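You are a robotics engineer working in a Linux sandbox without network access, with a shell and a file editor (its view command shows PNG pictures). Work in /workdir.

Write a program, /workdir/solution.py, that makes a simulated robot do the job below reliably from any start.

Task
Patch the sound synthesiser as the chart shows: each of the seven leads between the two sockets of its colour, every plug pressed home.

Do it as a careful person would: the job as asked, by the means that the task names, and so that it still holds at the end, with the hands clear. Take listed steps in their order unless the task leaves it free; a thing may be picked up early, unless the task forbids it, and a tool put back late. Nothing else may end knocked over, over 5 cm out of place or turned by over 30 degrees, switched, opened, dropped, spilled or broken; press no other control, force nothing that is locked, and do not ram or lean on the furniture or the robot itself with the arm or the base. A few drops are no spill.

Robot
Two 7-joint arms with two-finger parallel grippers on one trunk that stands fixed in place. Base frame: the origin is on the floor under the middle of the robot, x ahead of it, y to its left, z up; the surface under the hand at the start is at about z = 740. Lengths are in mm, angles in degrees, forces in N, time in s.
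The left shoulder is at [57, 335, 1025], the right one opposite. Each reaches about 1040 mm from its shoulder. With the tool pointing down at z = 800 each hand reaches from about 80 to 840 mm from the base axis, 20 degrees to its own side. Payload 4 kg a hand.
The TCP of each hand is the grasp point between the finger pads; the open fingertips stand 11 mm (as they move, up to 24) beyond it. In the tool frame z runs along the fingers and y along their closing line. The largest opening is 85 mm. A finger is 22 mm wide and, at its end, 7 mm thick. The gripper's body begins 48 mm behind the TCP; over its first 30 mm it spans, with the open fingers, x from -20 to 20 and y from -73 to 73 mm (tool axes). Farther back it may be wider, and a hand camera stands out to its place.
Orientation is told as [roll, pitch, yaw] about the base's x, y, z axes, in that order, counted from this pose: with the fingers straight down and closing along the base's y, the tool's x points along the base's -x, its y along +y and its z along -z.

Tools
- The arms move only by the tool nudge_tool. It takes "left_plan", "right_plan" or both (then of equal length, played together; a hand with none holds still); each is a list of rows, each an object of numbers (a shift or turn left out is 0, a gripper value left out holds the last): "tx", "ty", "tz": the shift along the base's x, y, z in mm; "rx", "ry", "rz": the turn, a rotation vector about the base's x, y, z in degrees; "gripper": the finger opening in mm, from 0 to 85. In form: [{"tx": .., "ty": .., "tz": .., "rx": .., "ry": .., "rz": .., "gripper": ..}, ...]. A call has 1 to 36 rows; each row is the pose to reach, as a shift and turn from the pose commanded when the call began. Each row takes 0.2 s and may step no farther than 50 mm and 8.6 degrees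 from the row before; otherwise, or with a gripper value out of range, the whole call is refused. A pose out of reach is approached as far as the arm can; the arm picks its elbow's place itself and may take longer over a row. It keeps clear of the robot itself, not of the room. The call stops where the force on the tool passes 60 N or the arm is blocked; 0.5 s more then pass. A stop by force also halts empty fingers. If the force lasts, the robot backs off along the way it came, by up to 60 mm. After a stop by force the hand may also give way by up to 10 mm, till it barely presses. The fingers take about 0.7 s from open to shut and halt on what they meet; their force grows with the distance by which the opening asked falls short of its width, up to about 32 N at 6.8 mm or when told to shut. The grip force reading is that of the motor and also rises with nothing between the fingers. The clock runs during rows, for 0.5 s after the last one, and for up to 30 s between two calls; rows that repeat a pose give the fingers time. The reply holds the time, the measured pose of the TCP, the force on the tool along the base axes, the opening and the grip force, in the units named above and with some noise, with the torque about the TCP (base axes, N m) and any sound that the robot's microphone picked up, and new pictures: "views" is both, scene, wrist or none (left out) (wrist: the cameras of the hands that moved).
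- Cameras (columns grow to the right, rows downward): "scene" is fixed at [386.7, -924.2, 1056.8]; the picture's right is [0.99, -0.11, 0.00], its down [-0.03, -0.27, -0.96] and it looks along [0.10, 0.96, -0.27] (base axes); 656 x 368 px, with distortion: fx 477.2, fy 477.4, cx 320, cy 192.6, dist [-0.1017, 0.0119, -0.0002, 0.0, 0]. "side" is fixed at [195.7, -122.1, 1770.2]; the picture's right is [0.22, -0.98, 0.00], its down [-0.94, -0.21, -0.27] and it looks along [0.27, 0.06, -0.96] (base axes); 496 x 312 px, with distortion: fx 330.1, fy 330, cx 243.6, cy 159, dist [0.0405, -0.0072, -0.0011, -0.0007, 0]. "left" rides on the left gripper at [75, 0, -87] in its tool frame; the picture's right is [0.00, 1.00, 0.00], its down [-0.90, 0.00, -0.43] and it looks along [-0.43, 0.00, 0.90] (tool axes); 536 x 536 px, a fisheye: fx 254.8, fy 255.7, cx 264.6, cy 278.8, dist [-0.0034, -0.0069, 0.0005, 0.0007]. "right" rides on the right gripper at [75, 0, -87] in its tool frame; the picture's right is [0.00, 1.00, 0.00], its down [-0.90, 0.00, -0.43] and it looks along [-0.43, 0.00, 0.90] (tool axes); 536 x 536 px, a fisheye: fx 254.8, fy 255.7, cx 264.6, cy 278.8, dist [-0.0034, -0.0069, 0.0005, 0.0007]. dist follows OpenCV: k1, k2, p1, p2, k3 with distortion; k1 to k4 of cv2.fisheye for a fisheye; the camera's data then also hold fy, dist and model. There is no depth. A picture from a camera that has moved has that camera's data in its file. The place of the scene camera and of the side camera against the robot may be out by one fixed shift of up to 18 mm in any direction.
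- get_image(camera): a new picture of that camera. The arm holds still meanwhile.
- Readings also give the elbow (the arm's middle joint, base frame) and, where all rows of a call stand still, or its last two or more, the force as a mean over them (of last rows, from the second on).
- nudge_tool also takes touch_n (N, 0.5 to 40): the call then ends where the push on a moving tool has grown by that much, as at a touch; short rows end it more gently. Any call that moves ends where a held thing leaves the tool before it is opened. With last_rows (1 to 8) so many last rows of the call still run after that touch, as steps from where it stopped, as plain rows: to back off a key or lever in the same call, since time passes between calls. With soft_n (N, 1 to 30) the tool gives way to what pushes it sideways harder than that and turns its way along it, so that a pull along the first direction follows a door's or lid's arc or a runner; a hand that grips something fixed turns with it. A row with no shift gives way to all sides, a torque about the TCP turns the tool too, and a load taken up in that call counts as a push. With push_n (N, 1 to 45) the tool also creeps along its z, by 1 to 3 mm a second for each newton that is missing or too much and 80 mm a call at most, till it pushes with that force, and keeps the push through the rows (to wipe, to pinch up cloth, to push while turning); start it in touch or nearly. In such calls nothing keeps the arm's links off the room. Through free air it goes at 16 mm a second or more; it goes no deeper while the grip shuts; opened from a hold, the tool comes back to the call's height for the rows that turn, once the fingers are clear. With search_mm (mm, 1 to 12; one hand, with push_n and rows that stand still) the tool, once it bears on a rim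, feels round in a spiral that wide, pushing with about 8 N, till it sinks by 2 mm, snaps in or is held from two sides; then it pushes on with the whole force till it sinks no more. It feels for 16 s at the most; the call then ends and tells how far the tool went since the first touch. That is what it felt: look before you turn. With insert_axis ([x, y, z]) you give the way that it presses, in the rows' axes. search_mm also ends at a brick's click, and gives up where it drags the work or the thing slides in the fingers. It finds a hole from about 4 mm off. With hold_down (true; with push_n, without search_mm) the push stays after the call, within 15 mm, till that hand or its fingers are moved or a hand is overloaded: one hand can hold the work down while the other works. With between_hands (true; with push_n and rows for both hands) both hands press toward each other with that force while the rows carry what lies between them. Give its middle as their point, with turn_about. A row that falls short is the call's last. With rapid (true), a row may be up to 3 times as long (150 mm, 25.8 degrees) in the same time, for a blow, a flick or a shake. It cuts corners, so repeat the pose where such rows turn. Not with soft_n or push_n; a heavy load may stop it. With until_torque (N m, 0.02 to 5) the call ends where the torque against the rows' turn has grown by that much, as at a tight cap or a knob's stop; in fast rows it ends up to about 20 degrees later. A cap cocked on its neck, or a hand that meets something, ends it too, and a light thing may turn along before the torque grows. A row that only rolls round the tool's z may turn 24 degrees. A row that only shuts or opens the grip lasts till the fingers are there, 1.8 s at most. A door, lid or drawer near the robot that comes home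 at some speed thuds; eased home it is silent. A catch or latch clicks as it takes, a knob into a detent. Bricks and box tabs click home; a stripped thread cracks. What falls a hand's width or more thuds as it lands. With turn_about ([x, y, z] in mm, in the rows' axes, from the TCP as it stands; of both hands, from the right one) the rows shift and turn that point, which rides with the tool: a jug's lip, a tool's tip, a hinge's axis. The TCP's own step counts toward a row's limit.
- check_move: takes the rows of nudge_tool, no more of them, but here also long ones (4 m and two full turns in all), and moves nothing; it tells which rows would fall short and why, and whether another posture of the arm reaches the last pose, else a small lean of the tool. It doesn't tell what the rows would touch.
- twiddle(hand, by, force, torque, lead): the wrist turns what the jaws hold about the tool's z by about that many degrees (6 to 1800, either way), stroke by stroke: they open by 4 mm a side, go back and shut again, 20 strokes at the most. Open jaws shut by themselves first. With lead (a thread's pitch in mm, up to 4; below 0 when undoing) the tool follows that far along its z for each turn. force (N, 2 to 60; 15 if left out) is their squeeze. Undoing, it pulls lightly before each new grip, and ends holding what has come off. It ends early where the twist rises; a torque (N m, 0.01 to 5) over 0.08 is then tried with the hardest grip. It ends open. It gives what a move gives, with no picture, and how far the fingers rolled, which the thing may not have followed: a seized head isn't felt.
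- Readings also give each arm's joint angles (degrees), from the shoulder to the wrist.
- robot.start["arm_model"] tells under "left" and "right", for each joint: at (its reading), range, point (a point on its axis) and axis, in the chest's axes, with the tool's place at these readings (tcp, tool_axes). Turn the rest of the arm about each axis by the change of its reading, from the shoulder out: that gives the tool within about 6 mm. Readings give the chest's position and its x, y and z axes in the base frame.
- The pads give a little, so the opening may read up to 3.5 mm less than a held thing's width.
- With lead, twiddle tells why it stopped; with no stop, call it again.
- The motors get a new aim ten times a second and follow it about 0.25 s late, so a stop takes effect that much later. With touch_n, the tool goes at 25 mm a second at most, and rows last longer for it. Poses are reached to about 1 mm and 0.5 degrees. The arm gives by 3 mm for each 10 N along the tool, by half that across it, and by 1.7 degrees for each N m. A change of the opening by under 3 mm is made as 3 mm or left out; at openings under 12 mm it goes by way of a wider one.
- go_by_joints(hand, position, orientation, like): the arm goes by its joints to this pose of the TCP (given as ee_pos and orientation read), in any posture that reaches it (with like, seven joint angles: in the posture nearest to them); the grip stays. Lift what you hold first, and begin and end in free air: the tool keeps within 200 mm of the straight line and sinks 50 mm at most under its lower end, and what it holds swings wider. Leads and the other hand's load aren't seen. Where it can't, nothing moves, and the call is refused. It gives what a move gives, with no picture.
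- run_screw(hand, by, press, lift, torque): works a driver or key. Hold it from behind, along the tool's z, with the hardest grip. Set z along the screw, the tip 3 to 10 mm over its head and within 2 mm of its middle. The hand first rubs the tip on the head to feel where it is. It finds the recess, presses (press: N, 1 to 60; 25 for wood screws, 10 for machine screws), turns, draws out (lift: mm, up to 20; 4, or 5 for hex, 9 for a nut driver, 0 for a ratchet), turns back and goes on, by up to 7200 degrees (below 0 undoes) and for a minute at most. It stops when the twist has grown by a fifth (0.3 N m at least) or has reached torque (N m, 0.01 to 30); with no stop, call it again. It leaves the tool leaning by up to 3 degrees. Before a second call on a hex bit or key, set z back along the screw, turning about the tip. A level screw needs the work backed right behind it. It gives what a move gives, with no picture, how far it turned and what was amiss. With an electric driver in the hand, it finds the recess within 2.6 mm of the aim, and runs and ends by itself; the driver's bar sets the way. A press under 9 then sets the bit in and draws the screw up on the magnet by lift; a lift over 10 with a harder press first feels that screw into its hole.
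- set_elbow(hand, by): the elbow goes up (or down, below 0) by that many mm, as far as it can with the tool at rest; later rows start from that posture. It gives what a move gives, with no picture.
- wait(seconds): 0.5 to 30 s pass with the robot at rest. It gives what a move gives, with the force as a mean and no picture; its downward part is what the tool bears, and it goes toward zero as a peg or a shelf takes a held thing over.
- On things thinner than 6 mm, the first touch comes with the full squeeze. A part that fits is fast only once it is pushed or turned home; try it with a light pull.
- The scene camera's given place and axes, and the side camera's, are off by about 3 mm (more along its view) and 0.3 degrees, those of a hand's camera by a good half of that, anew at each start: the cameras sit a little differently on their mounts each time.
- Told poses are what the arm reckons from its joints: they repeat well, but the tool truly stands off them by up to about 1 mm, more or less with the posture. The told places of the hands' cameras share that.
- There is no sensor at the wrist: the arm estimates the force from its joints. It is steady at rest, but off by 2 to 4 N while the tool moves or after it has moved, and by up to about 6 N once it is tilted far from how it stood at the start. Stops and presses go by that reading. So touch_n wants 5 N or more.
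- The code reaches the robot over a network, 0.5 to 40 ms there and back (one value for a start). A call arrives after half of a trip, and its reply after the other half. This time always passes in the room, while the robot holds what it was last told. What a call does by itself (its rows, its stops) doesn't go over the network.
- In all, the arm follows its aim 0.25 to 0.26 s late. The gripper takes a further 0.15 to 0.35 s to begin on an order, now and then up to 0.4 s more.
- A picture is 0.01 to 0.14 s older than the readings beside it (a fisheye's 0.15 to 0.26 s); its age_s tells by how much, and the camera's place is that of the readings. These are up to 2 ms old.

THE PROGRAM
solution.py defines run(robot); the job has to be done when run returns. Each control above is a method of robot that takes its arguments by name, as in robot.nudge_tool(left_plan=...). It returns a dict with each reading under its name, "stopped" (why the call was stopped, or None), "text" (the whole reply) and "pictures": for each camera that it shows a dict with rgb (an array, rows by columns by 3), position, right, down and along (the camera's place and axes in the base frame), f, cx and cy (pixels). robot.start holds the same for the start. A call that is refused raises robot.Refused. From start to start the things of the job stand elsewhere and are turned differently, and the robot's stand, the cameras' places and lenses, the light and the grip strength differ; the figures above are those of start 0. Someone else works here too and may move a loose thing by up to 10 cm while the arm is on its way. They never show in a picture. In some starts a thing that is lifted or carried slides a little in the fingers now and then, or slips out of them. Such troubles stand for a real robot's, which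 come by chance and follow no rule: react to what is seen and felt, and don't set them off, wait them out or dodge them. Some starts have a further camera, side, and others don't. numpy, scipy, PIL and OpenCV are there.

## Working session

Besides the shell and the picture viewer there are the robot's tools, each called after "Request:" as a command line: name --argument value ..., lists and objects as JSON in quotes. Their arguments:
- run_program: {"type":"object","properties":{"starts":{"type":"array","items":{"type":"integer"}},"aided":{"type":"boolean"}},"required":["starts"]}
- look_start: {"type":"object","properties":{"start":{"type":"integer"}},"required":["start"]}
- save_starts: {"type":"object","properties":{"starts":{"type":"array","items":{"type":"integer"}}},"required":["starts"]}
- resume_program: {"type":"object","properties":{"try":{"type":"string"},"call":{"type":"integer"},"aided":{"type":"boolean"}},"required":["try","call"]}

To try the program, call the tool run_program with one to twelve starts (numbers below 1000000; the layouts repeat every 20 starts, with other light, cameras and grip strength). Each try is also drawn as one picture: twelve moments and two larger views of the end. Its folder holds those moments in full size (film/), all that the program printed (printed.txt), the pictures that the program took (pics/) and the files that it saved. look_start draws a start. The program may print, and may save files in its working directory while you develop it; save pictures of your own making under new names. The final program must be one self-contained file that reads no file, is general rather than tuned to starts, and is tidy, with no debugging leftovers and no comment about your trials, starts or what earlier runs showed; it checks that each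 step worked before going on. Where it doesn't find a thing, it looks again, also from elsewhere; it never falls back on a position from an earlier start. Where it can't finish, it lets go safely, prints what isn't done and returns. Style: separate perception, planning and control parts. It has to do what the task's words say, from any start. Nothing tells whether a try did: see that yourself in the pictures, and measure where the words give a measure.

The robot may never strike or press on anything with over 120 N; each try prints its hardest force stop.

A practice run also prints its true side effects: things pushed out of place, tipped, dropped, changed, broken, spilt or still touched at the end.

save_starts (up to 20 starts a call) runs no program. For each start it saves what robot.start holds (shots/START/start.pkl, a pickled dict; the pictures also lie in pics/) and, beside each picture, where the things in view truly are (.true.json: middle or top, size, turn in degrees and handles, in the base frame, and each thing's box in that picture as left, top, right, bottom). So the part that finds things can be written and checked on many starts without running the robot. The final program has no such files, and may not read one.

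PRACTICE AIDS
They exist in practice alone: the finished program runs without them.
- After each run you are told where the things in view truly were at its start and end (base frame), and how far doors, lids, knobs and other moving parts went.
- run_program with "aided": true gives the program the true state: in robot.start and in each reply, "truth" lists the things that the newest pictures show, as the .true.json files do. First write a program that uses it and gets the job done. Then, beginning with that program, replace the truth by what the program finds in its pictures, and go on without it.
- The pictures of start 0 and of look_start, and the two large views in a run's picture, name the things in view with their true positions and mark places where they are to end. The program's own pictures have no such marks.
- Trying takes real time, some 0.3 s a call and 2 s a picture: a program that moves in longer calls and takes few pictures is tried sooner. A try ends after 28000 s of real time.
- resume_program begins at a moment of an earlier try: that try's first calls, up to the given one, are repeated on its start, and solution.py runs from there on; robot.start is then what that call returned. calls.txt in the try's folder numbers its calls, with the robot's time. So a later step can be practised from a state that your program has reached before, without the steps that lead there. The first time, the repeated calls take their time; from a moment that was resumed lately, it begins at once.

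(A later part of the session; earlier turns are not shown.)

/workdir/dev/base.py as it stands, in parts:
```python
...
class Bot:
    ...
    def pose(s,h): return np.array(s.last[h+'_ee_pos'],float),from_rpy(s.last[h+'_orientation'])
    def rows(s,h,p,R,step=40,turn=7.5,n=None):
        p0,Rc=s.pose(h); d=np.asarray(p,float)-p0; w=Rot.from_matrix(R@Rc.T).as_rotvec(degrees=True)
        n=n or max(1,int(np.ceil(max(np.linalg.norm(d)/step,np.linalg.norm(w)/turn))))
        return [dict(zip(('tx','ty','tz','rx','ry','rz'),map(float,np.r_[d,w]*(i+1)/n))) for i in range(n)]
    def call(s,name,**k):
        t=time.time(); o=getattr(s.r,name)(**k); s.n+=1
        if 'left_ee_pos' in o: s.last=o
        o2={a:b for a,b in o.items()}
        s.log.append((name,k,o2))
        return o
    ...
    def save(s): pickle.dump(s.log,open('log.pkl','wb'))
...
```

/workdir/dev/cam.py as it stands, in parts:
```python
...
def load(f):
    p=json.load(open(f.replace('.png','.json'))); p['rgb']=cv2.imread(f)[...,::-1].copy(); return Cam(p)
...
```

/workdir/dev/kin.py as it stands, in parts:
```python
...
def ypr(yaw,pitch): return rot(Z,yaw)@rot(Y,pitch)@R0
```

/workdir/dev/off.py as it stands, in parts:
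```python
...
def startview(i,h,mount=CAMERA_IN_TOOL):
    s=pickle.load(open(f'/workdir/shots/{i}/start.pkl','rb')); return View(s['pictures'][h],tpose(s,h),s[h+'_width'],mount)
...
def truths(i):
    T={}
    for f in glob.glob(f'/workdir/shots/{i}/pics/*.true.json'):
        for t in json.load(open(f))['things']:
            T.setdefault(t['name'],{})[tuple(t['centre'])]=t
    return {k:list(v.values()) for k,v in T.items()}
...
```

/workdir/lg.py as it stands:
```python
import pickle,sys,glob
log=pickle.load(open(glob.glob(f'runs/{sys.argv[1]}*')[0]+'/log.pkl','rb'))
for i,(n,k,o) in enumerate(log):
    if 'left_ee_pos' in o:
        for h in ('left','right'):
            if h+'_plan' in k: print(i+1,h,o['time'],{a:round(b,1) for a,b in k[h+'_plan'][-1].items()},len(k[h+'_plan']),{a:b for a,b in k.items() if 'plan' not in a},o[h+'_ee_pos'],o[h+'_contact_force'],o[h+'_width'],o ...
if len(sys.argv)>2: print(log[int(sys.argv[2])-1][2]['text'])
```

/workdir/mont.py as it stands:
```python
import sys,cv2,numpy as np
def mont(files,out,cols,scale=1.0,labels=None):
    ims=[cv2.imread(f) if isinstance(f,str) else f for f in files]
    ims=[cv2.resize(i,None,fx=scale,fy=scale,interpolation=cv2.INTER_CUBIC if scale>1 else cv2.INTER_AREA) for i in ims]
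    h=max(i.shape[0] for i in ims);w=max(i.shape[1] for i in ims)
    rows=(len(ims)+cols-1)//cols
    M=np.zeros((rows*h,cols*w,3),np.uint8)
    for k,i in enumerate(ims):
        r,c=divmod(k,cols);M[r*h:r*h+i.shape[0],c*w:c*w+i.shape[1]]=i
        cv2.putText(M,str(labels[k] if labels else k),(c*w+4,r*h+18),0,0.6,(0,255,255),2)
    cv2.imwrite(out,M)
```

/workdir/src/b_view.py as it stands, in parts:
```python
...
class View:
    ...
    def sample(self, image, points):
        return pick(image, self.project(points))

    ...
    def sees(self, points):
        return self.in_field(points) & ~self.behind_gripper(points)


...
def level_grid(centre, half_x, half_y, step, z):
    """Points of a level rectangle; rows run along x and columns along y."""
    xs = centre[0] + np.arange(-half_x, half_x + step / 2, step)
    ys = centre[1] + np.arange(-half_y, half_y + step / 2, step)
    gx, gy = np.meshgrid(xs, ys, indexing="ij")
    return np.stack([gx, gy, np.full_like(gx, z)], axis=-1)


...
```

```bash
cd /workdir; head -c 2500 runs/009_start0/printed.txt; python3 lg.py 009 | head -20
```

```text
1 t 30.5 right pos [ 530.4 -119.9  900. ] err [0.4 0.1 0. ] 0.4 F [-2.2, -1.0, -0.7] w 11.2 31.9 J [13.7, 23.2, -9.1, 122.8, 80.7, -1.8, 108.2] 
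2 t 32.3 left pos [549.5  70.  836.3] err [-0.2  0.  -0.4] 0.3 F [-0.2, 1.4, -0.4] w 11.2 31.9 J [4.2, 43.9, -43.3, 117.2, 107.4, 38.0, 67.5] 
3 t 33.4 left pos [549.5  70.1 835.5] err [-0.2  0.1 -0.2] 0.3 F [-0.4, 2.1, -0.1] w 11.2 31.7 J [4.7, 43.9, -43.0, 116.7, 106.0, 38.1, 68.4] 
truth [([545.0, -111.0, 881.0], 31.0, 1), ([563.0, 66.0, 814.0], 173.0, 2)]
    34.7 [551.0, 70.8, 823.0] [0.4, -35.0, -15.2] [-1.4, 3.5, 4.6] 11.2  None
    36.8 [551.6, 70.9, 820.1] [0.3, -36.0, -15.2] [0.8, 1.9, 1.7] 11.2 stopped in row 8 (left hand): the force on the tool changed by as much as was asked; the commanded pose now lies on the  None
truth [([545.0, -111.0, 882.0], 31.0, 1), ([564.0, 67.0, 801.0], 173.0, 4)]
    37.8 [551.8, 70.8, 820.3] [0.3, -35.5, -15.1] [2.6, 1.7, 2.2] 11.2  None
    38.6 [551.4, 70.9, 822.0] [0.3, -35.2, -15.1] [3.9, 1.8, -2.2] 11.2  None
    39.3 [550.3, 70.5, 827.9] [0.3, -35.1, -15.2] [2.4, 4.1, -0.3] 11.2  None
truth [([545.0, -110.0, 882.0], 32.0, 1), ([563.0, 67.0, 808.0], 174.0, 3)]
12 t 40.5 left pos [557.2  67.9 838.5] err [-0.4  0.   0.1] 0.5 F [-0.7, 1.5, -1.8] w 11.2 31.2 J [0.8, 46.0, -48.1, 105.8, 78.0, 39.6, 99.2] 
13 t 41.3 left pos [557.2  67.8 837.3] err [-0.4 -0.1 -0.1] 0.3 F [-0.2, 0.9, -1.2] w 11.2 32.3 J [1.0, 46.1, -48.0, 105.7, 78.1, 39.9, 99.6] 
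truth [([545.0, -110.0, 882.0], 32.0, 1), ([566.0, 65.0, 815.0], 174.0, 12)]
    42.9 [558.7, 68.7, 827.8] [0.3, -25.3, -15.3] [1.0, 1.9, 0.5] 11.2 stopped in row 4 (left hand): the force on the tool changed by as much as was asked; the commanded pose now lies on the  None
    45.1 [562.6, 67.6, 825.5] [0.6, -26.9, -15.4] [-0.1, 1.8, 1.6] 11.2 stopped in row 8 (left hand): the force on the tool changed by as much as was asked; the commanded pose now lies on the  None
truth [([545.0, -110.0, 882.0], 32.0, 1), ([572.0, 65.0, 805.0], 174.0, 23)]
    46.1 [562.7, 67.6, 825.5] [0.6, -26.9, -15.4] [0.2, 1.5, 2.3] 11.2  None
    48.1 [563.1, 67.1, 859.6] [0.6, -26.7, -15.3] [-1.0, 1.4, -1.4] 11.2  None
truth [([545.0, -110.0, 882.0], 32.0, 1), ([572.0, 65.0, 839.0], 174.0, 23)]
21 t 49.7 left pos [541.5  71.9 833.8] err [-0.7 -0.1  0.2] 0.1 F [-0.3, 2.2, -0.6] w 11.2 31.3 J [4.1, 49.5, -47.1, 126.4, 129.1, 54.6, 47.0] 
22 t 50.5 left pos [542.   72.2 832. ] err [-0.2  0.2 -0.6] 0.4 F [-1.5, 2.4, -0.4] w 11.2 31.8 J [3.9, 49.8, -46.9, 126.1 right 30.5 {'tx': 60.2, 'ty': -49.6, 'tz': -30.2, 'rx': -0.2, 'ry': 0.1, 'rz': -9.8} 3 {} [530.4, -119.9, 900.0] [-2.2, -1.0, -0.7] 11.2 None None
2 left 32.3 {'tx': 79.6, 'ty': 0.6, 'tz': -92.7, 'rx': -0.2, 'ry': -0.1, 'rz': 24.9} 4 {} [549.5, 70.0, 836.3] [-0.2, 1.4, -0.4] 11.2 None None
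3 left 33.4 {'tx': 0.2, 'ty': 0.0, 'tz': -0.6, 'rx': 0.2, 'ry': 0.2, 'rz': 0.1} 1 {} [549.5, 70.1, 835.5] [-0.4, 2.1, -0.1] 11.2 None None
5 left 34.7 {'tx': 0.2, 'ty': -0.1, 'tz': -15.8, 'rx': -0.1, 'ry': -0.2, 'rz': -0.3} 4 {'touch_n': 10} [551.0, 70.8, 823.0] [-1.4, 3.5, 4.6] 11.2 None None
6 left 36.8 {'tz': -30.0} 10 {'touch_n': 26} [551.6, 70.9, 820.1] [0.8, 1.9, 1.7] 11.2 stopped in row 8 (left hand): the force on the tool changed by as much as was asked; the commanded pose now lies on the row's line, as far along as the tool got None
9 left 38.6 {'tz': 4} 1 {} [551.4, 70.9, 822.0] [3.9, 1.8, -2.2] 11.2 None None
10 left 39.3 {'tz': 4} 1 {} [550.3, 70.5, 827.9] [2.4, 4.1, -0.3] 11.2 None None
12 left 40.5 {'tx': 7.3, 'ty': -2.6, 'tz': 10.5, 'rx': 2.4, 'ry': 9.8, 'rz': 0.0} 2 {} [557.2, 67.9, 838.5] [-0.7, 1.5, -1.8] 11.2 None None
13 left 41.3 {'tx': 0.4, 'ty': -0.0, 'tz': -1.1, 'rx': 0.4, 'ry': -0.2, 'rz': -0.2} 1 {} [557.2, 67.8, 837.3] [-0.2, 0.9, -1.2] 11.2 None None
15 left 42.9 {'tx': 0.4, 'ty': 0.1, 'tz': -15.9, 'rx': -0.1, 'ry': -0.1, 'rz': 0.3} 4 {'touch_n': 10} [558.7, 68.7, 827.8] [1.0, 1.9, 0.5] 11.2 stopped in row 4 (left hand): the force on the tool changed by as much as was asked; the commanded pose now lies on the row's line, as far along as the tool got None
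16 left 45.1 {'tz': -30.0} 10 {'touch_n': 26} [562.6, 67.6, 825.5] [-0.1, 1.8, 1.6] 11.2 stopped in row 8 (left hand): the force on the tool changed by as much as was asked; the commanded pose now lies on the row's line, as far along as the tool got None
19 left 48.1 {'tz': 35.0} 7 {} [563.1, 67.1, 859.6] [-1.0, 1.4, -1.4] 11.2 None None
21 left 49.7 {'tx': -20.9, 'ty': 4.9, 'tz': -26.0, 'rx': -5.3, 'ry': -17.5, 'rz': -0.1} 3 {} [541.5, 71.9, 833.8] [-0.3, 2.2, -0.6] 11.2 None None
22 left 50.5 {'tx': 0.7, 'ty': 0.1, 'tz': -1.2, 'rx': -0.0, 'ry': 0.0, 'rz': -0.1} 1 {} [542.0, 72.2, 832.0] [-1.5, 2.4, -0.4] 11.2 None None
24 left 52.0 {'tx': 0.2, 'ty': -0.2, 'tz': -15.4, 'rx': -0.1, 'ry': -0.1, 'rz': 0.3} 4 {'touch_n': 10} [541.7, 72.5, 825.5] [-1.5, 2.4, 1.7] 11.2 stopped in row 4 (left hand): the force on the tool changed by as much as was asked; the commanded pose now lies on the row's line, as far along as the tool got None
25 left 54.1 {'tz': -30.0} 10 {'touch_n': 26} [545.6, 71.2, 822.8] [-1.6, 2.4, 0.9] 11.2 stopped in row 8 (left hand): the force on the tool changed by as much as was asked; the commanded pose now lies on the row's line, as far along as the tool got None
28 left 57.1 {'tz': 35.0} 7 {} [545.7, 70.9, 858.0] [-0.1, 1.1, -1.0] 11.2 None None
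```

```bash
cd /workdir; cat runs/005_start0/printed.txt | cut -c1-400; cat runs/006_start0/printed.txt | cut -c1-300; python3 lg.py 008 | sed -n 3,10p;  python3 - <<'E'
import pickle
log=pickle.load(open('/workdir/runs/008_start0/log.pkl','rb'))
for n,k,o in log[1:14]:
    if 'left_ee_pos' in o: print(o['left_contact_force'],o.get('left_mean force'),o['left_moment'],o['left_orientation'],o['left_grasp_force'])
E
```

```text
[12.86078647 -0.36917108 41.47763113] [10.07604874  0.2616904  44.53588171]
1 t 30.5 right pos [ 530.4 -119.9  900. ] err [0.4 0.1 0. ] 0.4 F [-2.2, -1.0, -0.7] w 11.2 31.9 J [13.7, 23.2, -9.1, 122.8, 80.7, -1.8, 108.2] 
2 t 32.3 left pos [553.6  69.  833.7] err [-0.2  0.7 -0.7] 0.3 F [0.1, 1.1, -0.4] w 11.2 31.9 J [4.6, 44.5, -42.9, 116.4, 107.2, 38.3, 68.0] 
truth [([545.0, -110.0, 882.0], 31.0, 0), ([567.0, 65.0, 812.0], 173.0, 2)]
5 t 33.9 left pos [553.8  69.  830.4] err [ 0.   0.7 10. ] 0.2 F [0.3, 2.4, 0.2] w 11.2 32.2 J [4.7, 44.9, -42.8, 116.4, 107.7, 38.3, 67.5] stopped in row 5 (left hand): the force on the tool changed by as much as was asked; the commanded pose now lies on the row's line, as far along as the tool got
    33.9 [553.8, 69.0, 830.4] [0.1, -35.1, -14.9] [0.3, 2.4, 0.2] 11.2 stopped in row 5 (left hand): the force on the tool changed by as much as was asked; the commanded pose now lies on the row's line, as far along as the tool got {}
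    44.7 [548.8, 72.4, 813.9] [-0.4, -40.8, -15.3] [-1.1, 2.7, 0.2] 10.8 stopped in row 3 (left hand): it sank and bears again, or is held from two sides; the commanded pose is now the measured one {'the left tool went since the first touch': [-5.2, 3.3, -16.5], 'heard': 'snap'}
time: 44.7
left_ee_pos: [548.8, 72.4, 813.9]
left_orientation: [-0.4, -40.8, -15.3]
left_contact_force: [-1.1, 2.7, 0.2]
left_mean force: [-1.07, 1.4, 8.57]
left_moment: [-0.45, -0.02, -0.33]
left_width: 10.8
left_grasp_force: 31.9
left_joint angles: [4.1, 49.8, -44.0, 122.8, 126.3, 47.4, 51.1]
left
truth [([545.0, -110.0, 882.0], 32.0, 1), ([563.0, 68.0, 795.0], 176.0, 0)]
1 t 30.5 right pos [ 530.8 -119.4  900.4] err [0.8 0.6 0.4] 0.3 F [-2.8, 0.0, -0.7] w 11.2 31.9 J [13.6, 23.2, -9.3, 122.7, 81.6, -1.6, 107.1] 
2 t 32.1 left pos [549.8  70.3 838.4] err [ 0.1  0.3 -0.3] 0.4 F [-0.4, 1.7, 0.0] w 11.2 31.9 J [4.3, 43.4, -43.0, 117.2, 107.1, 37.5, 67.7] 
0 0 0 start [-0.3  0.1] end [ 0.4  1.5 -4.2] [-0.3, 1.9, 1.3] True None 34.5
1 0 0 start [0.9 0.5] end [ 1.2  0.7 -1.6] [-1.7, 1.7, -0.7] True None 37.7
2 0 0 start [1.8 0.3] end [ 1.9 -0.5 -0.7] [-0.4, 1.2, 0.3] True None 40.6
3 0 0 start [ 2.7 -0.2] end [ 2.9 -0.5 -0.2] [-0.6, 2.4, 0.6] True None 43.5
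-1 0 0 start [-1.2 -0.7] end [ 0.6  1.4 -4.1] [1.6, 2.1, 3.7] False None 46.3
-2 0 0 start [-2.2  0.1] end [-1.2  0.2 -0.5] [0.9, 1.7, -0.8] True None 49.2
-3 0 0 start [-2.9  0.1] end [-2.9  0.  -0.3] [-0.8, 1.3, -0.3] True None 52.1
0 1 0 start [-0.7  0.7] end [ 0.4  0.9 -3.8] [-0.2, 2.6, 0.9] True None 55.3
0 2 0 start [0.4 2.9] end [ 0.2  1.1 -4.3] [0.7, 1.7, 3.6] False None 58.1
0 -1 0 start [ 0.2 -0.9] end [ 0.8 -0.6 -0.4] [0.1, 2.0, -0.1] True None 61.1
0 -2 0 start [ 0.1 -1.9] end [ 0.7 -1.8 -0.5] [-0.4, 1.4, -0.3] True None 64.0
truth [([546.0, -110.0, 882.0], 31.0, 1), ([563.0, 64.0, 812.0], 174.0, 3)]
3 left 33.3 {'tx': 0.0, 'ty': -0.2, 'tz': -9.5, 'rx': 0.2, 'ry': -0.2, 'rz': 0.2} 3 {'touch_n': 8} [550.3, 70.6, 827.1] [0.3, 3.4, 2.9] 11.2 None None
4 left 34.2 {'tz': -2} 2 {} [550.4, 70.8, 826.4] [0.3, 3.1, 4.2] 11.2 None None
5 left 35.1 {'tz': -2} 2 {} [550.1, 70.6, 825.6] [0.5, 3.8, 5.8] 11.2 None None
6 left 36.1 {'tz': -2} 2 {} [550.2, 70.7, 822.8] [0.3, 3.1, 3.9] 11.2 None None
7 left 37.0 {'tz': -2} 2 {} [550.3, 70.7, 822.2] [-1.9, 3.9, 7.4] 11.2 None None
8 left 38.0 {'tz': -2} 2 {} [550.1, 70.6, 821.7] [-2.6, 5.2, 10.5] 11.2 None None
9 left 38.9 {'tz': -2} 2 {} [550.0, 70.8, 821.4] [-4.6, 4.9, 12.5] 11.2 None None
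10 left 39.8 {'tz': -2} 2 {} [550.2, 70.7, 821.1] [-4.7, 6.6, 16.3] 11.2 None None
[-0.2, 1.6, -0.1] None [-0.4, -0.11, -0.19] [-0.3, -34.9, -15.0] 31.9
[0.3, 3.4, 2.9] None [-0.46, -0.12, -0.32] [0.5, -35.0, -14.8] 31.7
[0.3, 3.1, 4.2] None [-0.51, -0.14, -0.3] [0.5, -35.2, -14.9] 32.3
[0.5, 3.8, 5.8] None [-0.55, -0.1, -0.33] [0.5, -35.2, -15.0] 32.3
[0.3, 3.1, 3.9] None [-0.51, -0.17, -0.34] [0.5, -35.2, -14.9] 31.7
[-1.9, 3.9, 7.4] None [-0.43, -0.08, -0.28] [0.5, -35.2, -14.9] 31.9
[-2.6, 5.2, 10.5] None [-0.39, -0.19, -0.22] [0.7, -35.4, -14.9] 31.5
[-4.6, 4.9, 12.5] None [-0.39, -0.19, -0.21] [0.6, -35.4, -15.0] 32.0
[-4.7, 6.6, 16.3] None [-0.36, -0.07, -0.23] [0.7, -35.6, -15.0] 31.9
[-0.6, 1.2, 0.6] [-0.39, 1.58, 0.63] [-0.33, -0.01, -0.19] [0.8, -35.6, -15.1] 0.1
```

```bash
cd /workdir; python3 - <<'E'
import pickle
log=pickle.load(open('/workdir/runs/008_start0/log.pkl','rb'))
for n,k,o in log[1:24]:
    print(n,[(x['centre'],x['tilt']) for x in o.get('truth',[]) if x['name']=='blue plug'])
E
head -50 runs/008_start0/calls.txt | tail -20 | cut -c1-150
```

```text
nudge_tool [([545.0, -110.0, 882.0], 1), ([563.0, 66.0, 814.0], 2)]
nudge_tool [([546.0, -110.0, 882.0], 1), ([564.0, 67.0, 806.0], 2)]
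nudge_tool [([546.0, -110.0, 882.0], 1), ([564.0, 67.0, 805.0], 2)]
nudge_tool [([545.0, -110.0, 882.0], 1), ([564.0, 67.0, 804.0], 2)]
nudge_tool [([546.0, -110.0, 882.0], 1), ([564.0, 67.0, 801.0], 2)]
nudge_tool [([546.0, -111.0, 882.0], 1), ([564.0, 67.0, 801.0], 2)]
nudge_tool [([545.0, -110.0, 882.0], 1), ([564.0, 67.0, 800.0], 2)]
nudge_tool [([545.0, -110.0, 882.0], 1), ([564.0, 67.0, 800.0], 2)]
nudge_tool [([545.0, -110.0, 882.0], 1), ([564.0, 67.0, 800.0], 2)]
get_image [([545.0, -110.0, 882.0], 1), ([564.0, 67.0, 800.0], 2)]
get_image [([545.0, -110.0, 882.0], 1), ([564.0, 67.0, 800.0], 2)]
nudge_tool [([546.0, -110.0, 882.0], 1), ([563.0, 67.0, 800.0], 1)]
get_image [([546.0, -110.0, 882.0], 1), ([563.0, 67.0, 800.0], 1)]
get_image [([546.0, -110.0, 882.0], 1), ([563.0, 67.0, 800.0], 1)]
nudge_tool [([546.0, -110.0, 882.0], 1), ([563.0, 67.0, 800.0], 1)]
get_image [([546.0, -110.0, 882.0], 1), ([563.0, 67.0, 800.0], 1)]
nudge_tool [([546.0, -110.0, 882.0], 1), ([563.0, 67.0, 800.0], 1)]
nudge_tool [([561.0, -96.0, 814.0], 1), ([563.0, 67.0, 800.0], 1)]
get_image [([561.0, -96.0, 814.0], 1), ([563.0, 67.0, 800.0], 1)]
get_image [([561.0, -96.0, 814.0], 1), ([563.0, 67.0, 800.0], 1)]
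nudge_tool [([561.0, -95.0, 802.0], 1), ([563.0, 67.0, 800.0], 1)]
get_image [([561.0, -95.0, 802.0], 1), ([563.0, 67.0, 800.0], 1)]
nudge_tool [([562.0, -95.0, 800.0], 3), ([563.0, 67.0, 800.0], 1)]
31 29.1 s get_image
32 29.1 s get_image
33 30.5 s nudge_tool
34 32.1 s nudge_tool
35 33.3 s nudge_tool
36 34.2 s nudge_tool
37 35.1 s nudge_tool
38 36.1 s nudge_tool
39 37.0 s nudge_tool
40 38.0 s nudge_tool
41 38.9 s nudge_tool
42 39.8 s nudge_tool
43 39.9 s get_image
44 39.9 s get_image
45 41.5 s nudge_tool
46 41.5 s get_image
47 41.5 s get_image
48 42.5 s nudge_tool
49 42.5 s get_image
50 44.0 s nudge_tool
```

```bash
cd /workdir; cat > dev/e8.py <<'E'
def T(o): return [(x['centre'],x['tilt']) for x in o.get('truth',[]) if x['name']=='blue plug' and x['centre'][1]>0]
def go(b,tag,rows,**k):
    o=b.call('nudge_tool',left_plan=rows,**k); h='left'
    print('   ',tag,o['time'],o[h+'_ee_pos'],o[h+'_orientation'],o[h+'_contact_force'],o[h+'_width'],(o['stopped'] or '')[28:70],o.get('heard'),T(o)); return o
def run(robot):
    b=Bot(robot); R=ypr(-15,-35); P=np.array([550.0,70.7,820.0])
    def reset():
        o=b.last
        if T(o)[0][0][2]<798:
            for k in range(8):
                o=go(b,'pull',[{'tz':3}]*2)
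                if T(o)[0][0][2]>798.5: break
            z=T(o)[0][0][2]
            if z>801: go(b,'down',[{'tz':800-z-1}])
        go(b,'open',[{'gripper':26}])
        go(b,'up',[{'tz':10}])
        go(b,'place',b.rows('left',P,R)*2)
        go(b,'shut',[{'gripper':0}])
    try:
        go(b,'up',[{'tz':12}]); reset()
        print('A'); go(b,'push20',[{}]*10,push_n=20,insert_axis=[0,0,-1]); reset()
        print('B'); go(b,'push32',[{}]*10,push_n=32,insert_axis=[0,0,-1]); reset()
        print('C'); go(b,'rows',[{'tz':-6},{'tz':-12},{'tz':-18},{'tz':-24},{'tz':-24},{'tz':-24}]); go(b,'back',[{'tz':19}]); reset()
    finally: b.save()
E
(cat dev/base.py dev/kin.py dev/e8.py) > solution.py
```

```text
(no output)
```

Request:
resume_program --try "008_start0" --call 47 --aided true

```text
start 0: the program ran to its end; ended at 86 s after 41 calls; force stops 0; side effects: blue patch a is still touched; blue patch b is still touched; picture: runs/010_start0/film.png
truly, at the start (base frame, mm): red patch lead middle [713.0, 309.0, 742.0]; red plug middle [663.0, 217.0, 746.0], turned 163.0 degrees; red plug middle [703.0, 205.0, 746.0], turned -17.0 degrees; yellow patch lead middle [485.0, -284.0, 742.0]; yellow plug middle [406.0, -216.0, 746.0], turned -142.0 degrees; yellow plug middle [439.0, -191.0, 746.0], turned -142.0 degrees; green patch lead middle [504.0, 291.0, 742.0]; green plug middle [437.0, 211.0, 746.0], turned -28.0 degrees; green plug middle [474.0, 191.0, 746.0], turned -29.0 degrees; blue patch lead middle [586.0, -404.0, 742.0]; blue plug middle [597.0, -300.0, 746.0], turned -18.0 degrees; blue plug middle [637.0, -313.0, 746.0], turned -18.0 degrees; orange patch lead middle [368.0, -31.0, 742.0]; orange plug middle [386.0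, 72.0, 746.0], turned -22.0 degrees; orange plug middle [425.0, 56.0, 746.0], turned -22.0 degrees; purple patch lead middle [587.0, 324.0, 742.0]
truly, at the end (base frame, mm): red patch lead middle [713.0, 309.0, 742.0]; red plug middle [663.0, 217.0, 746.0], turned 163.0 degrees; red plug middle [703.0, 205.0, 746.0], turned -17.0 degrees; yellow patch lead middle [485.0, -284.0, 742.0]; yellow plug middle [406.0, -216.0, 746.0], turned -142.0 degrees; yellow plug middle [439.0, -191.0, 746.0], turned -142.0 degrees; green patch lead middle [504.0, 291.0, 742.0]; green plug middle [437.0, 211.0, 746.0], turned -28.0 degrees; green plug middle [474.0, 191.0, 746.0], turned -29.0 degrees; blue patch lead middle [587.0, -39.0, 863.0]; blue plug middle [546.0, -110.0, 882.0], turned 31.0 degrees; blue plug middle [563.0, 67.0, 801.0], turned 173.0 degrees; orange patch lead middle [368.0, -31.0, 742.0]; orange plug middle [386.0, 72.0, 746.0], turned -22.0 degrees; orange plug middle [425.0, 56.0, 746.0], turned -22.0 degrees; purple patch lead middle [587.0, 324.0, 742.0]
.2] 11.2  None [([564.0, 67.0, 795.0], 2)]
    pull 64.1 [550.2, 71.5, 812.1] [0.2, -36.0, -15.3] [-8.1, 8.0, 25.8] 11.2  None [([564.0, 67.0, 795.0], 2)]
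    pull 65.0 [550.3, 71.4, 812.2] [0.2, -35.8, -15.3] [-7.2, 7.5, 22.4] 11.2  None [([564.0, 67.0, 795.0], 2)]
    pull 66.0 [550.3, 71.5, 812.2] [0.2, -35.7, -15.2] [-3.9, 6.1, 16.7] 11.2  None [([564.0, 67.0, 795.0], 2)]
    pull 66.9 [550.4, 71.5, 812.3] [0.1, -35.5, -15.2] [-2.2, 4.9, 11.7] 11.2  None [([564.0, 67.0, 795.0], 2)]
    pull 67.8 [550.6, 71.3, 812.2] [0.1, -35.3, -15.2] [-0.7, 3.7, 6.5] 11.2  None [([564.0, 67.0, 795.0], 3)]
    pull 68.8 [550.7, 71.2, 812.3] [0.0, -35.0, -15.2] [1.3, 3.2, 1.7] 11.2  None [([564.0, 67.0, 795.0], 3)]
    pull 69.7 [550.8, 71.2, 812.4] [0.0, -34.8, -15.2] [3.6, 2.5, 0.0] 11.2  None [([564.0, 67.0, 795.0], 3)]
    pull 70.6 [550.9, 71.3, 812.6] [-0.1, -34.6, -15.1] [5.2, 1.4, -2.8] 11.2  None [([564.0, 67.0, 795.0], 3)]
    open 72.2 [550.8, 71.3, 812.5] [-0.1, -34.8, -15.3] [-0.6, 1.6, -0.5] 26.0  None [([563.0, 67.0, 795.0], 1)]
    up 72.9 [549.0, 70.8, 827.7] [-0.1, -34.8, -15.2] [-0.6, 2.6, -0.9] 26.0  None [([563.0, 67.0, 795.0], 1)]
    place 73.9 [550.8, 70.6, 819.8] [-0.1, -34.8, -14.7] [0.1, 2.3, -1.0] 26.0  None [([563.0, 67.0, 795.0], 1)]
    shut 75.2 [550.8, 70.6, 819.9] [0.0, -35.3, -14.8] [-0.5, 1.3, -0.8] 11.2  None [([563.0, 67.0, 795.0], 2)]
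C
    rows 77.0 [552.4, 70.5, 814.4] [0.3, -36.6, -14.8] [-7.1, 6.2, 29.8] 11.2  None [([564.0, 67.0, 795.0], 2)]
    back 77.7 [552.9, 70.6, 814.7] [0.0, -35.5, -14.7] [2.5, 2.0, 0.1] 11.2  None [([564.0, 67.0, 795.0], 3)]
    pull 78.6 [553.1, 70.6, 814.6] [-0.1, -35.2, -14.6] [3.9, 0.8, -0.3] 11.2  None [([564.0, 67.0, 795.0], 3)]
    pull 79.6 [552.4, 70.8, 816.5] [-0.1, -35.0, -14.7] [4.7, -0.3, -2.6] 11.2  None [([563.0, 68.0, 797.0], 2)]
    pull 80.5 [552.0, 70.8, 825.5] [0.0, -35.4, -14.7] [2.5, 1.0, -0.6] 11.2  pop [([563.0, 68.0, 806.0], 2)]
    down 81.2 [551.8, 70.6, 820.7] [0.1, -35.4, -14.8] [0.6, 2.3, 3.9] 11.2  None [([563.0, 68.0, 801.0], 2)]
    open 82.8 [551.7, 70.6, 820.7] [0.1, -35.4, -14.8] [-0.5, 1.5, -0.8] 26.0  None [([563.0, 68.0, 801.0], 2)]
    up 83.5 [551.1, 71.2, 827.5] [0.1, -34.9, -14.8] [-0.6, 1.6, -1.2] 26.0  None [([563.0, 68.0, 801.0], 2)]
    place 84.5 [549.6, 69.9, 819.7] [-0.6, -35.0, -14.9] [-0.8, 2.9, -0.6] 26.0  None [([563.0, 68.0, 801.0], 2)]
    shut 85.8 [550.2, 71.1, 819.6] [-0.1, -35.0, -15.0] [-0.4, 4.1, 0.4] 11.2  None [([563.0, 67.0, 801.0], 2)]
```

```bash
cd /workdir; cat $(ls -d runs/* | tail -1)/printed.txt
```

```text
    up 42.3 [549.9, 70.1, 823.6] [0.1, -35.2, -14.6] [-1.1, 2.3, -0.3] 26.0  None [([563.0, 67.0, 800.0], 1)]
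    open 43.0 [549.9, 70.2, 823.7] [0.1, -35.2, -14.7] [-1.0, 2.3, -0.3] 26.0  None [([563.0, 67.0, 800.0], 1)]
    up 43.8 [549.6, 70.4, 834.2] [0.1, -35.3, -14.7] [-0.3, 1.6, -1.1] 26.0  None [([563.0, 67.0, 800.0], 1)]
    place 44.7 [550.3, 70.6, 819.9] [0.1, -34.8, -15.1] [-1.3, 2.3, -0.4] 26.0  None [([563.0, 67.0, 800.0], 1)]
    shut 46.3 [550.4, 70.8, 820.0] [0.1, -34.8, -15.1] [-1.1, 2.9, -0.2] 11.2  None [([563.0, 67.0, 800.0], 2)]
A
    push20 48.8 [550.7, 71.0, 814.7] [0.3, -35.8, -15.2] [-5.7, 6.5, 20.4] 11.2  snap [([564.0, 67.0, 795.0], 2)]
    pull 49.7 [550.8, 70.9, 814.8] [0.3, -35.7, -15.1] [-4.2, 6.6, 15.6] 11.2  None [([564.0, 67.0, 795.0], 2)]
    pull 50.7 [550.9, 70.9, 814.8] [0.3, -35.5, -15.1] [-2.8, 6.0, 10.4] 11.2  None [([564.0, 67.0, 795.0], 2)]
    pull 51.6 [551.1, 70.9, 814.9] [0.2, -35.2, -15.1] [-1.2, 5.1, 5.3] 11.2  None [([564.0, 67.0, 795.0], 2)]
    pull 52.5 [551.2, 70.9, 815.0] [0.2, -35.0, -15.1] [1.2, 4.3, 0.3] 11.2  None [([564.0, 67.0, 795.0], 3)]
    pull 53.5 [551.3, 70.9, 815.0] [0.2, -34.8, -15.0] [2.6, 3.2, 0.2] 11.2  None [([564.0, 67.0, 795.0], 3)]
    pull 54.4 [551.0, 70.9, 816.2] [0.1, -34.6, -15.1] [3.3, 2.2, -2.6] 11.2  None [([564.0, 67.0, 796.0], 2)]
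    pull 55.4 [550.8, 71.0, 823.4] [0.3, -34.8, -15.1] [2.2, 3.8, -2.7] 11.2  None [([564.0, 67.0, 803.0], 2)]
    down 56.1 [550.8, 70.8, 822.2] [0.4, -35.0, -15.2] [1.2, 4.8, 2.3] 11.2  None [([564.0, 67.0, 802.0], 1)]
    open 57.4 [549.8, 70.4, 820.1] [0.4, -35.0, -15.2] [0.5, 0.4, 0.0] 26.0  None [([563.0, 66.0, 802.0], 3)]
    up 58.3 [550.1, 70.2, 830.2] [0.4, -35.0, -15.2] [-1.2, 1.1, -1.2] 26.0  None [([563.0, 66.0, 802.0], 3)]
    place 59.3 [549.9, 71.0, 820.1] [-0.3, -34.6, -14.7] [-0.5, 0.7, -0.2] 26.0  None [([563.0, 66.0, 802.0], 3)]
    shut 60.6 [550.0, 71.3, 820.0] [-0.3, -34.6, -14.8] [-0.8, 1.2, -0.1] 11.2  None [([564.0, 67.0, 802.0], 1)]
B
    push32 63.1 [550.0, 71.4, 812.0] [0.3, -36.3, -15.3] [-10.1, 9.3, 32.2] 11.2  None [([564.0, 67.0, 795.0], 2)]
    pull 64.1 [550.2, 71.5, 812.1] [0.2, -36.0, -15.3] [-8.1, 8.0, 25.8] 11.2  None [([564.0, 67.0, 795.0], 2)]
    pull 65.0 [550.3, 71.4, 812.2] [0.2, -35.8, -15.3] [-7.2, 7.5, 22.4] 11.2  None [([564.0, 67.0, 795.0], 2)]
    pull 66.0 [550.3, 71.5, 812.2] [0.2, -35.7, -15.2] [-3.9, 6.1, 16.7] 11.2  None [([564.0, 67.0, 795.0], 2)]
    pull 66.9 [550.4, 71.5, 812.3] [0.1, -35.5, -15.2] [-2.2, 4.9, 11.7] 11.2  None [([564.0, 67.0, 795.0], 2)]
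    pull 67.8 [550.6, 71.3, 812.2] [0.1, -35.3, -15.2] [-0.7, 3.7, 6.5] 11.2  None [([564.0, 67.0, 795.0], 3)]
    pull 68.8 [550.7, 71.2, 812.3] [0.0, -35.0, -15.2] [1.3, 3.2, 1.7] 11.2  None [([564.0, 67.0, 795.0], 3)]
    pull 69.7 [550.8, 71.2, 812.4] [0.0, -34.8, -15.2] [3.6, 2.5, 0.0] 11.2  None [([564.0, 67.0, 795.0], 3)]
    pull 70.6 [550.9, 71.3, 812.6] [-0.1, -34.6, -15.1] [5.2, 1.4, -2.8] 11.2  None [([564.0, 67.0, 795.0], 3)]
    open 72.2 [550.8, 71.3, 812.5] [-0.1, -34.8, -15.3] [-0.6, 1.6, -0.5] 26.0  None [([563.0, 67.0, 795.0], 1)]
    up 72.9 [549.0, 70.8, 827.7] [-0.1, -34.8, -15.2] [-0.6, 2.6, -0.9] 26.0  None [([563.0, 67.0, 795.0], 1)]
    place 73.9 [550.8, 70.6, 819.8] [-0.1, -34.8, -14.7] [0.1, 2.3, -1.0] 26.0  None [([563.0, 67.0, 795.0], 1)]
    shut 75.2 [550.8, 70.6, 819.9] [0.0, -35.3, -14.8] [-0.5, 1.3, -0.8] 11.2  None [([563.0, 67.0, 795.0], 2)]
C
    rows 77.0 [552.4, 70.5, 814.4] [0.3, -36.6, -14.8] [-7.1, 6.2, 29.8] 11.2  None [([564.0, 67.0, 795.0], 2)]
    back 77.7 [552.9, 70.6, 814.7] [0.0, -35.5, -14.7] [2.5, 2.0, 0.1] 11.2  None [([564.0, 67.0, 795.0], 3)]
    pull 78.6 [553.1, 70.6, 814.6] [-0.1, -35.2, -14.6] [3.9, 0.8, -0.3] 11.2  None [([564.0, 67.0, 795.0], 3)]
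    pull 79.6 [552.4, 70.8, 816.5] [-0.1, -35.0, -14.7] [4.7, -0.3, -2.6] 11.2  None [([563.0, 68.0, 797.0], 2)]
    pull 80.5 [552.0, 70.8, 825.5] [0.0, -35.4, -14.7] [2.5, 1.0, -0.6] 11.2  pop [([563.0, 68.0, 806.0], 2)]
    down 81.2 [551.8, 70.6, 820.7] [0.1, -35.4, -14.8] [0.6, 2.3, 3.9] 11.2  None [([563.0, 68.0, 801.0], 2)]
    open 82.8 [551.7, 70.6, 820.7] [0.1, -35.4, -14.8] [-0.5, 1.5, -0.8] 26.0  None [([563.0, 68.0, 801.0], 2)]
    up 83.5 [551.1, 71.2, 827.5] [0.1, -34.9, -14.8] [-0.6, 1.6, -1.2] 26.0  None [([563.0, 68.0, 801.0], 2)]
    place 84.5 [549.6, 69.9, 819.7] [-0.6, -35.0, -14.9] [-0.8, 2.9, -0.6] 26.0  None [([563.0, 68.0, 801.0], 2)]
    shut 85.8 [550.2, 71.1, 819.6] [-0.1, -35.0, -15.0] [-0.4, 4.1, 0.4] 11.2  None [([563.0, 67.0, 801.0], 2)]
```

```bash
cd /workdir; cat > t.py <<'E'
exec(open('dev/off.py').read())
for i in range(20):
    T=truths(i)
    print(i,[(k,t['centre'],t['tilt']) for k,v in T.items() if 'plug' in k for t in v if t['tilt']!=90 or t['centre'][2]!=746], [(k,v[0]['top_z']) for k,v in T.items() if 'lead' in k and v[0]['top_z']>746])
ims=[]
for i in range(20):
    s=pickle.load(open(f'/workdir/shots/{i}/start.pkl','rb'))
    g=level_grid((520,-30),290,500,1.6,743); acc=np.zeros(g.shape); wt=np.zeros(g.shape[:2])
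    for h in HANDS:
        v=startview(i,h); w=v.sees(g)/np.linalg.norm(g-v.position,axis=-1)**16; acc+=v.sample(v.rgb,g)*w[...,None]; wt+=w
    im=(acc/np.maximum(wt,1e-300)[...,None])[::-1,::-1,::-1]; ims.append(np.clip(im*1.3,0,255).astype(np.uint8))
mont(ims,'v/a.png',3,1)
E
python3 t.py
```

```text
0 [] []
1 [] []
2 [] []
3 [] []
4 [] []
5 [('red plug', [532.0, 140.0, 746.0], 88), ('red plug', [563.0, 175.0, 746.0], 88)] [('red patch lead', 747.0)]
6 [] []
7 [('green plug', [363.0, 270.0, 746.0], 89)] []
8 [] [('yellow patch lead', 750.0)]
9 [] []
10 [] []
11 [('green plug', [370.0, 197.0, 746.0], 89)] [('blue patch lead', 751.0)]
12 [('yellow plug', [428.0, -245.0, 746.0], 89), ('green plug', [233.0, 238.0, 746.0], 89)] []
13 [] []
14 [('green plug', [451.0, 214.0, 746.0], 89)] []
15 [] [('red patch lead', 747.0)]
16 [] []
17 [] [('purple patch lead', 747.0)]
18 [] []
19 [] []
```

View /workdir/v/a.png

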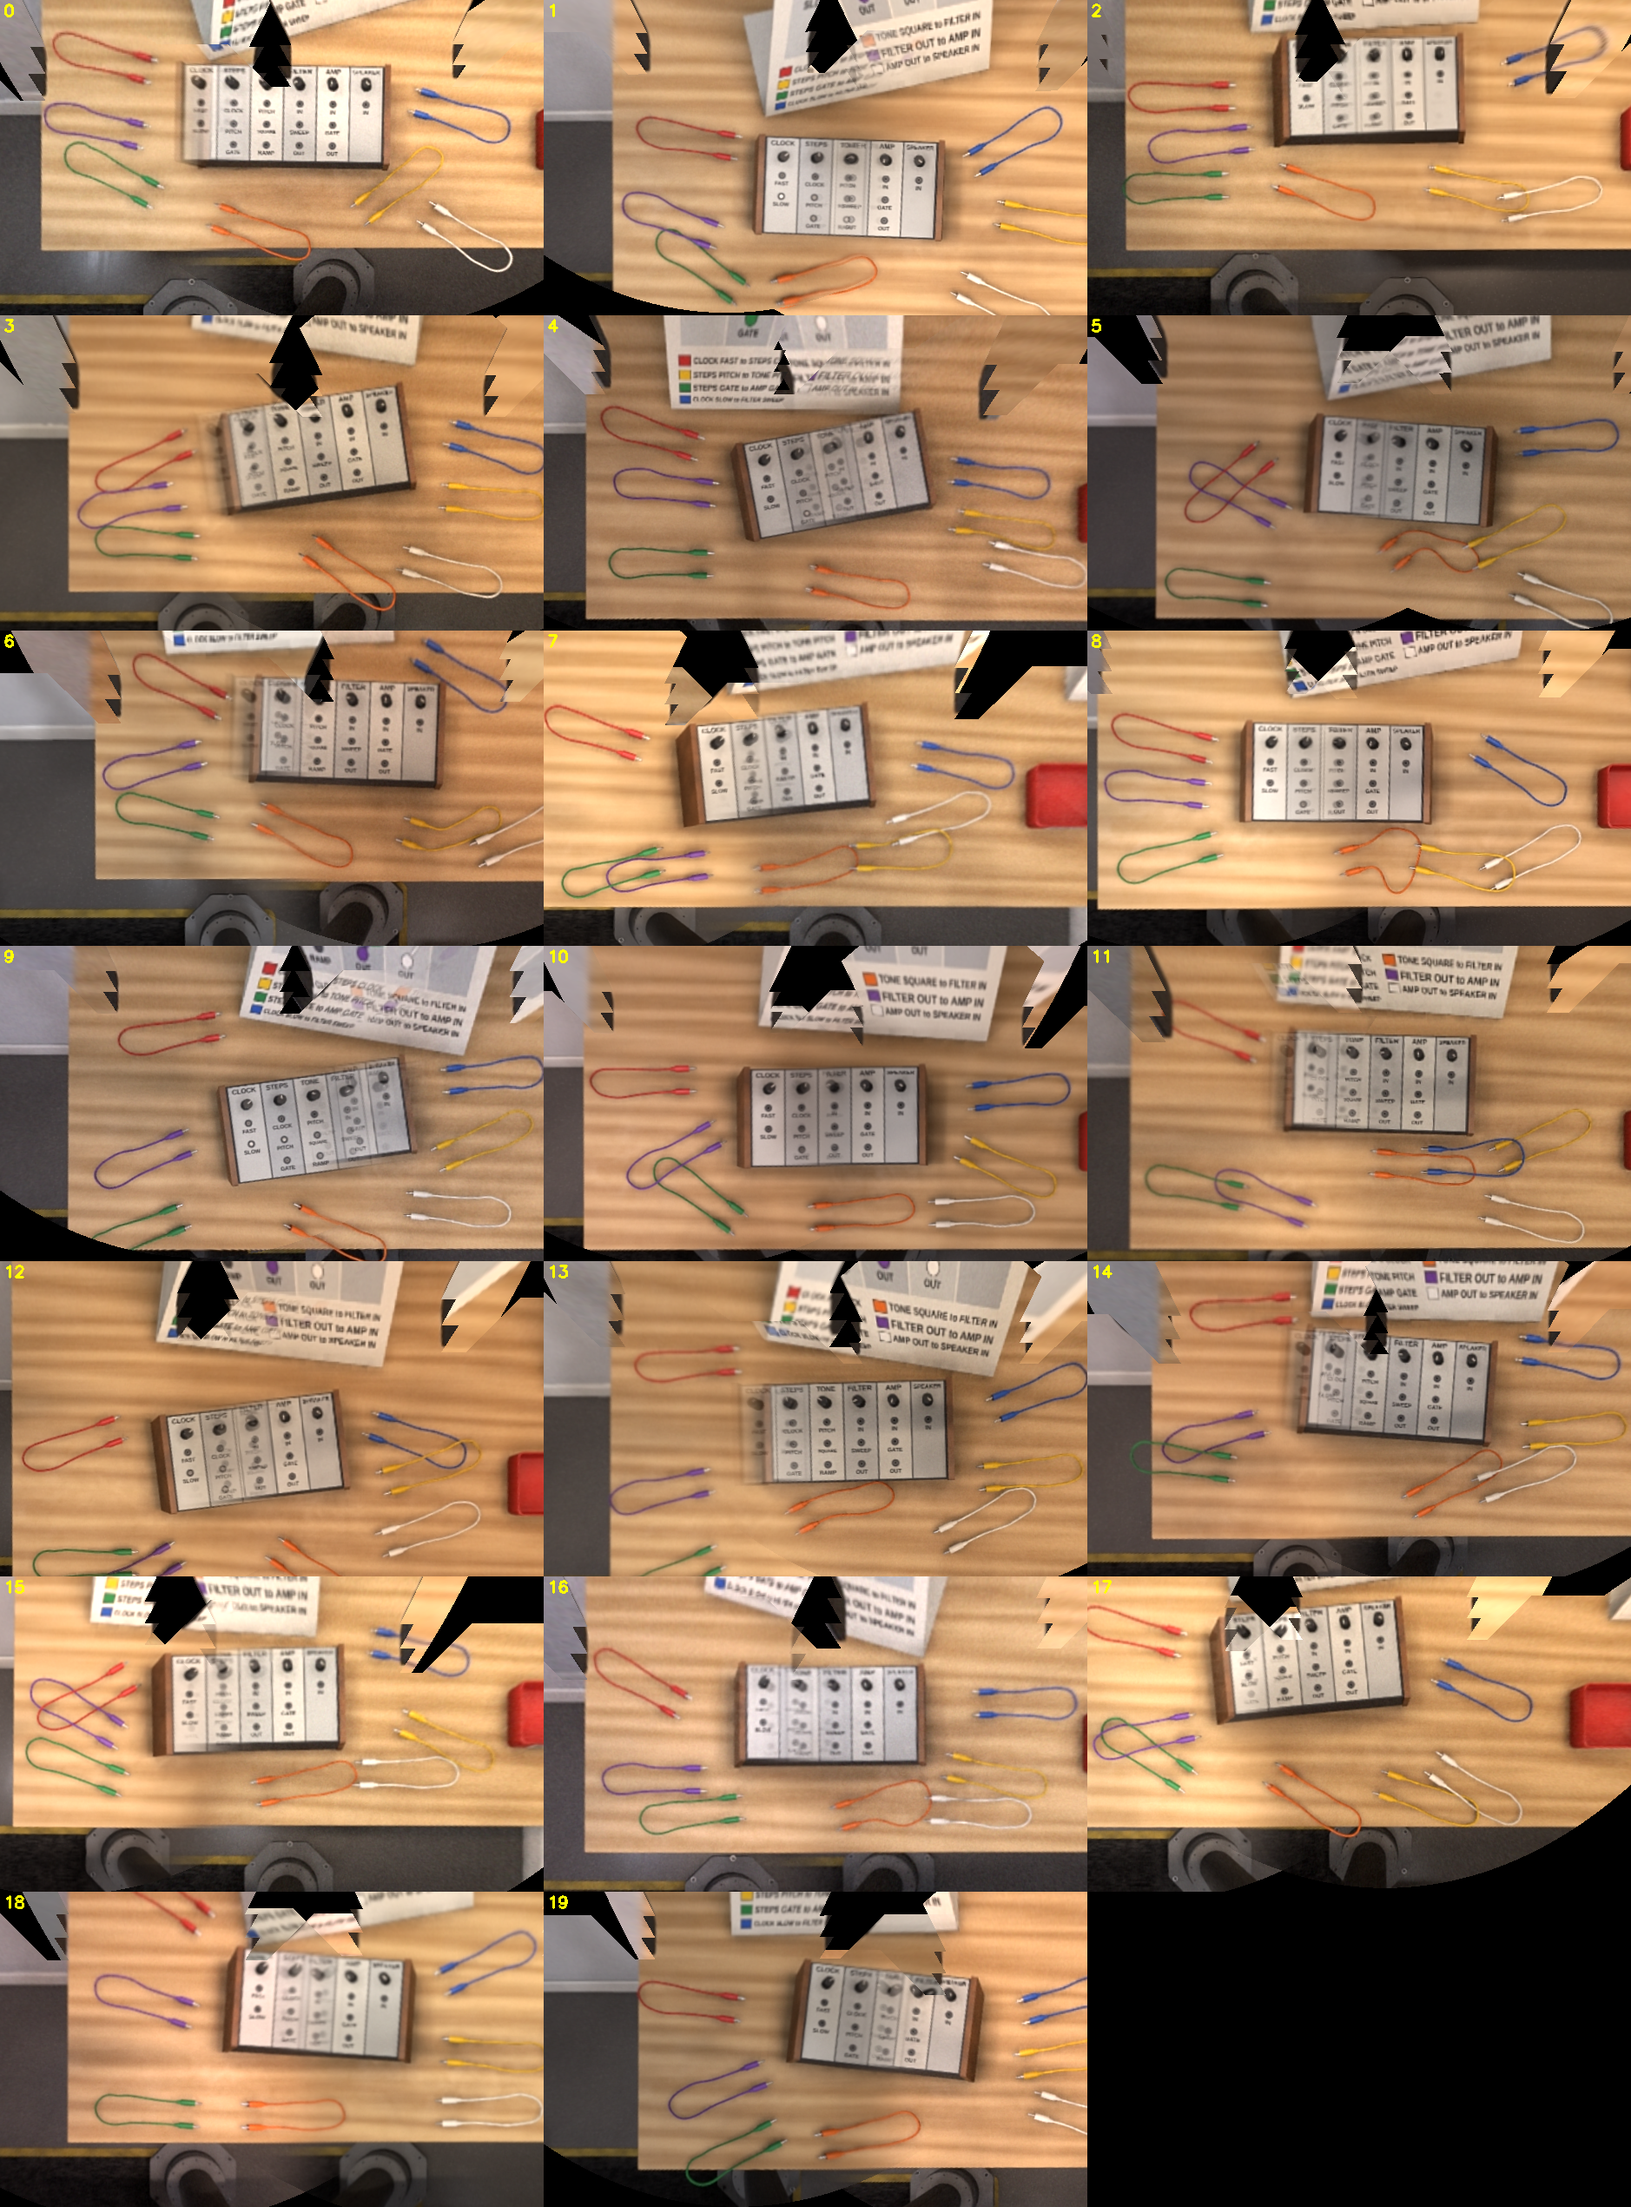

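```bash
cd /workdir; python3 - <<'E'
import pickle
s=pickle.load(open('/workdir/shots/0/start.pkl','rb'))
print(s['arm_model']); print([k for k in s])
E
cat > dev/e9.py <<'E'
def run(robot):
    b=Bot(robot)
    def check(h,poses):
        p0,Rc=b.pose(h); rows=[]
        for p,R in poses: rows.append(dict(zip(('tx','ty','tz','rx','ry','rz'),map(float,np.r_[np.array(p)-p0,Rot.from_matrix(R@Rc.T).as_rotvec(degrees=True)]))))
        return robot.check_move(**{h+'_plan':rows})
    first=True
    for h,sg in (('left',1),('right',-1)):
        for x in (240,330,450,700):
            for y in (30,250):
                out=[]
                for yaw in (30,55,75,90,110,130):
                    p=np.array([x,sg*y,762.]); R=ypr(sg*yaw,55)
                    o=check(h,[(p+[0,0,150],ypr(sg*yaw/2,25)),(p+[0,0,90],R),(p,R),(p+[0,0,200],R),([430,sg*80,1080],ypr(sg*yaw/2,10)),([430,sg*60,1080],ypr(-sg*25,-35))])
                    bad=h+' hand would fall short' in o
                    out.append('X' if bad else 'o')
                    if first or (bad and x==450 and y==250): print(o['text']); first=False
                print(h,x,y,' '.join(out))
E
(cat dev/base.py dev/kin.py dev/e9.py) > solution.py
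```

```text
{'left': {'at': [-32.15, 26.64, -81.26, 85.49, 26.3, 90.12, 131.9], 'range': [[-175.0, 175.0], [-126.0, 126.0], [-175.0, 175.0], [2.0, 145.0], [-175.0, 175.0], [-117.0, 117.0], [-175.0, 175.0]], 'point': [[60.0, 330.0, -128.4], [57.1, 334.5, 0.0], [133.6, 390.2, 188.0], [209.2, 436.5, 378.9], [344.4, 277.8, 382.2], [415.1, 198.9, 382.5], [415.0, 198.7, 215.0]], 'axis': [[0.0, 0.0, -1.0], [-0.5322, 0.8466, 0.0], [0.3796, 0.2386, 0.8938], [0.6671, 0.5988, -0.4432], [0.6689, -0.7434, 0.0024], [0.7434, 0.6689, -0.0002], [0.0001, -0.0004, -1.0]], 'slides': [False, False, False, False, False, False, False], 'tcp': [415.0, 198.7, 73.0], 'tool_axes': [[-1.0, -0.0014, -0.0001], [-0.0014, 1.0, -0.0004], [0.0001, -0.0004, -1.0]]}, 'right': {'at': [-19.79, 32.7, -57.25, 85.37, 27.81, 77.16, 140.52], 'range': [[-175.0, 175.0], [-126.0, 126.0], [-175.0, 175.0], [2.0, 145.0], [-175.0, 175.0], [-117.0, 117.0], [-175.0, 175.0]], 'point': [[60.0, -330.0, -128.4], [58.2, -335.1, 0.0], [163.0, -379.5, 177.0], [266.8, -413.3, 357.0], [420.5, -279.2, 313.3], [500.0, -213.3, 289.6], [499.8, -213.4, 122.2]], 'axis': [[0.0, 0.0, 1.0], [0.3386, 0.9409, 0.0], [-0.5083, 0.1829, -0.8415], [-0.4827, 0.7487, 0.4543], [-0.7519, -0.6203, 0.2234], [-0.6365, 0.7713, -0.0005], [0.0006, 0.0012, 1.0]], 'slides': [False, False, False, False, False, False, False], 'tcp': [499.7, -213.6, -19.9], 'tool_axes': [[-1.0, -0.0009, 0.0006], [-0.0009, 1.0, -0.0012], [-0.0006, -0.0012, -1.0]]}}
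['stopped', 'text', 'time', 'left_ee_pos', 'left_orientation', 'left_contact_force', 'left_moment', 'left_width', 'left_grasp_force', 'left_joint angles', 'left_elbow', 'right_ee_pos', 'right_orientation', 'right_contact_force', 'right_moment', 'right_width', 'right_grasp_force', 'right_joint angles', 'right_elbow', 'chest position', 'chest axes', 'pictures', 'arm_model']
```

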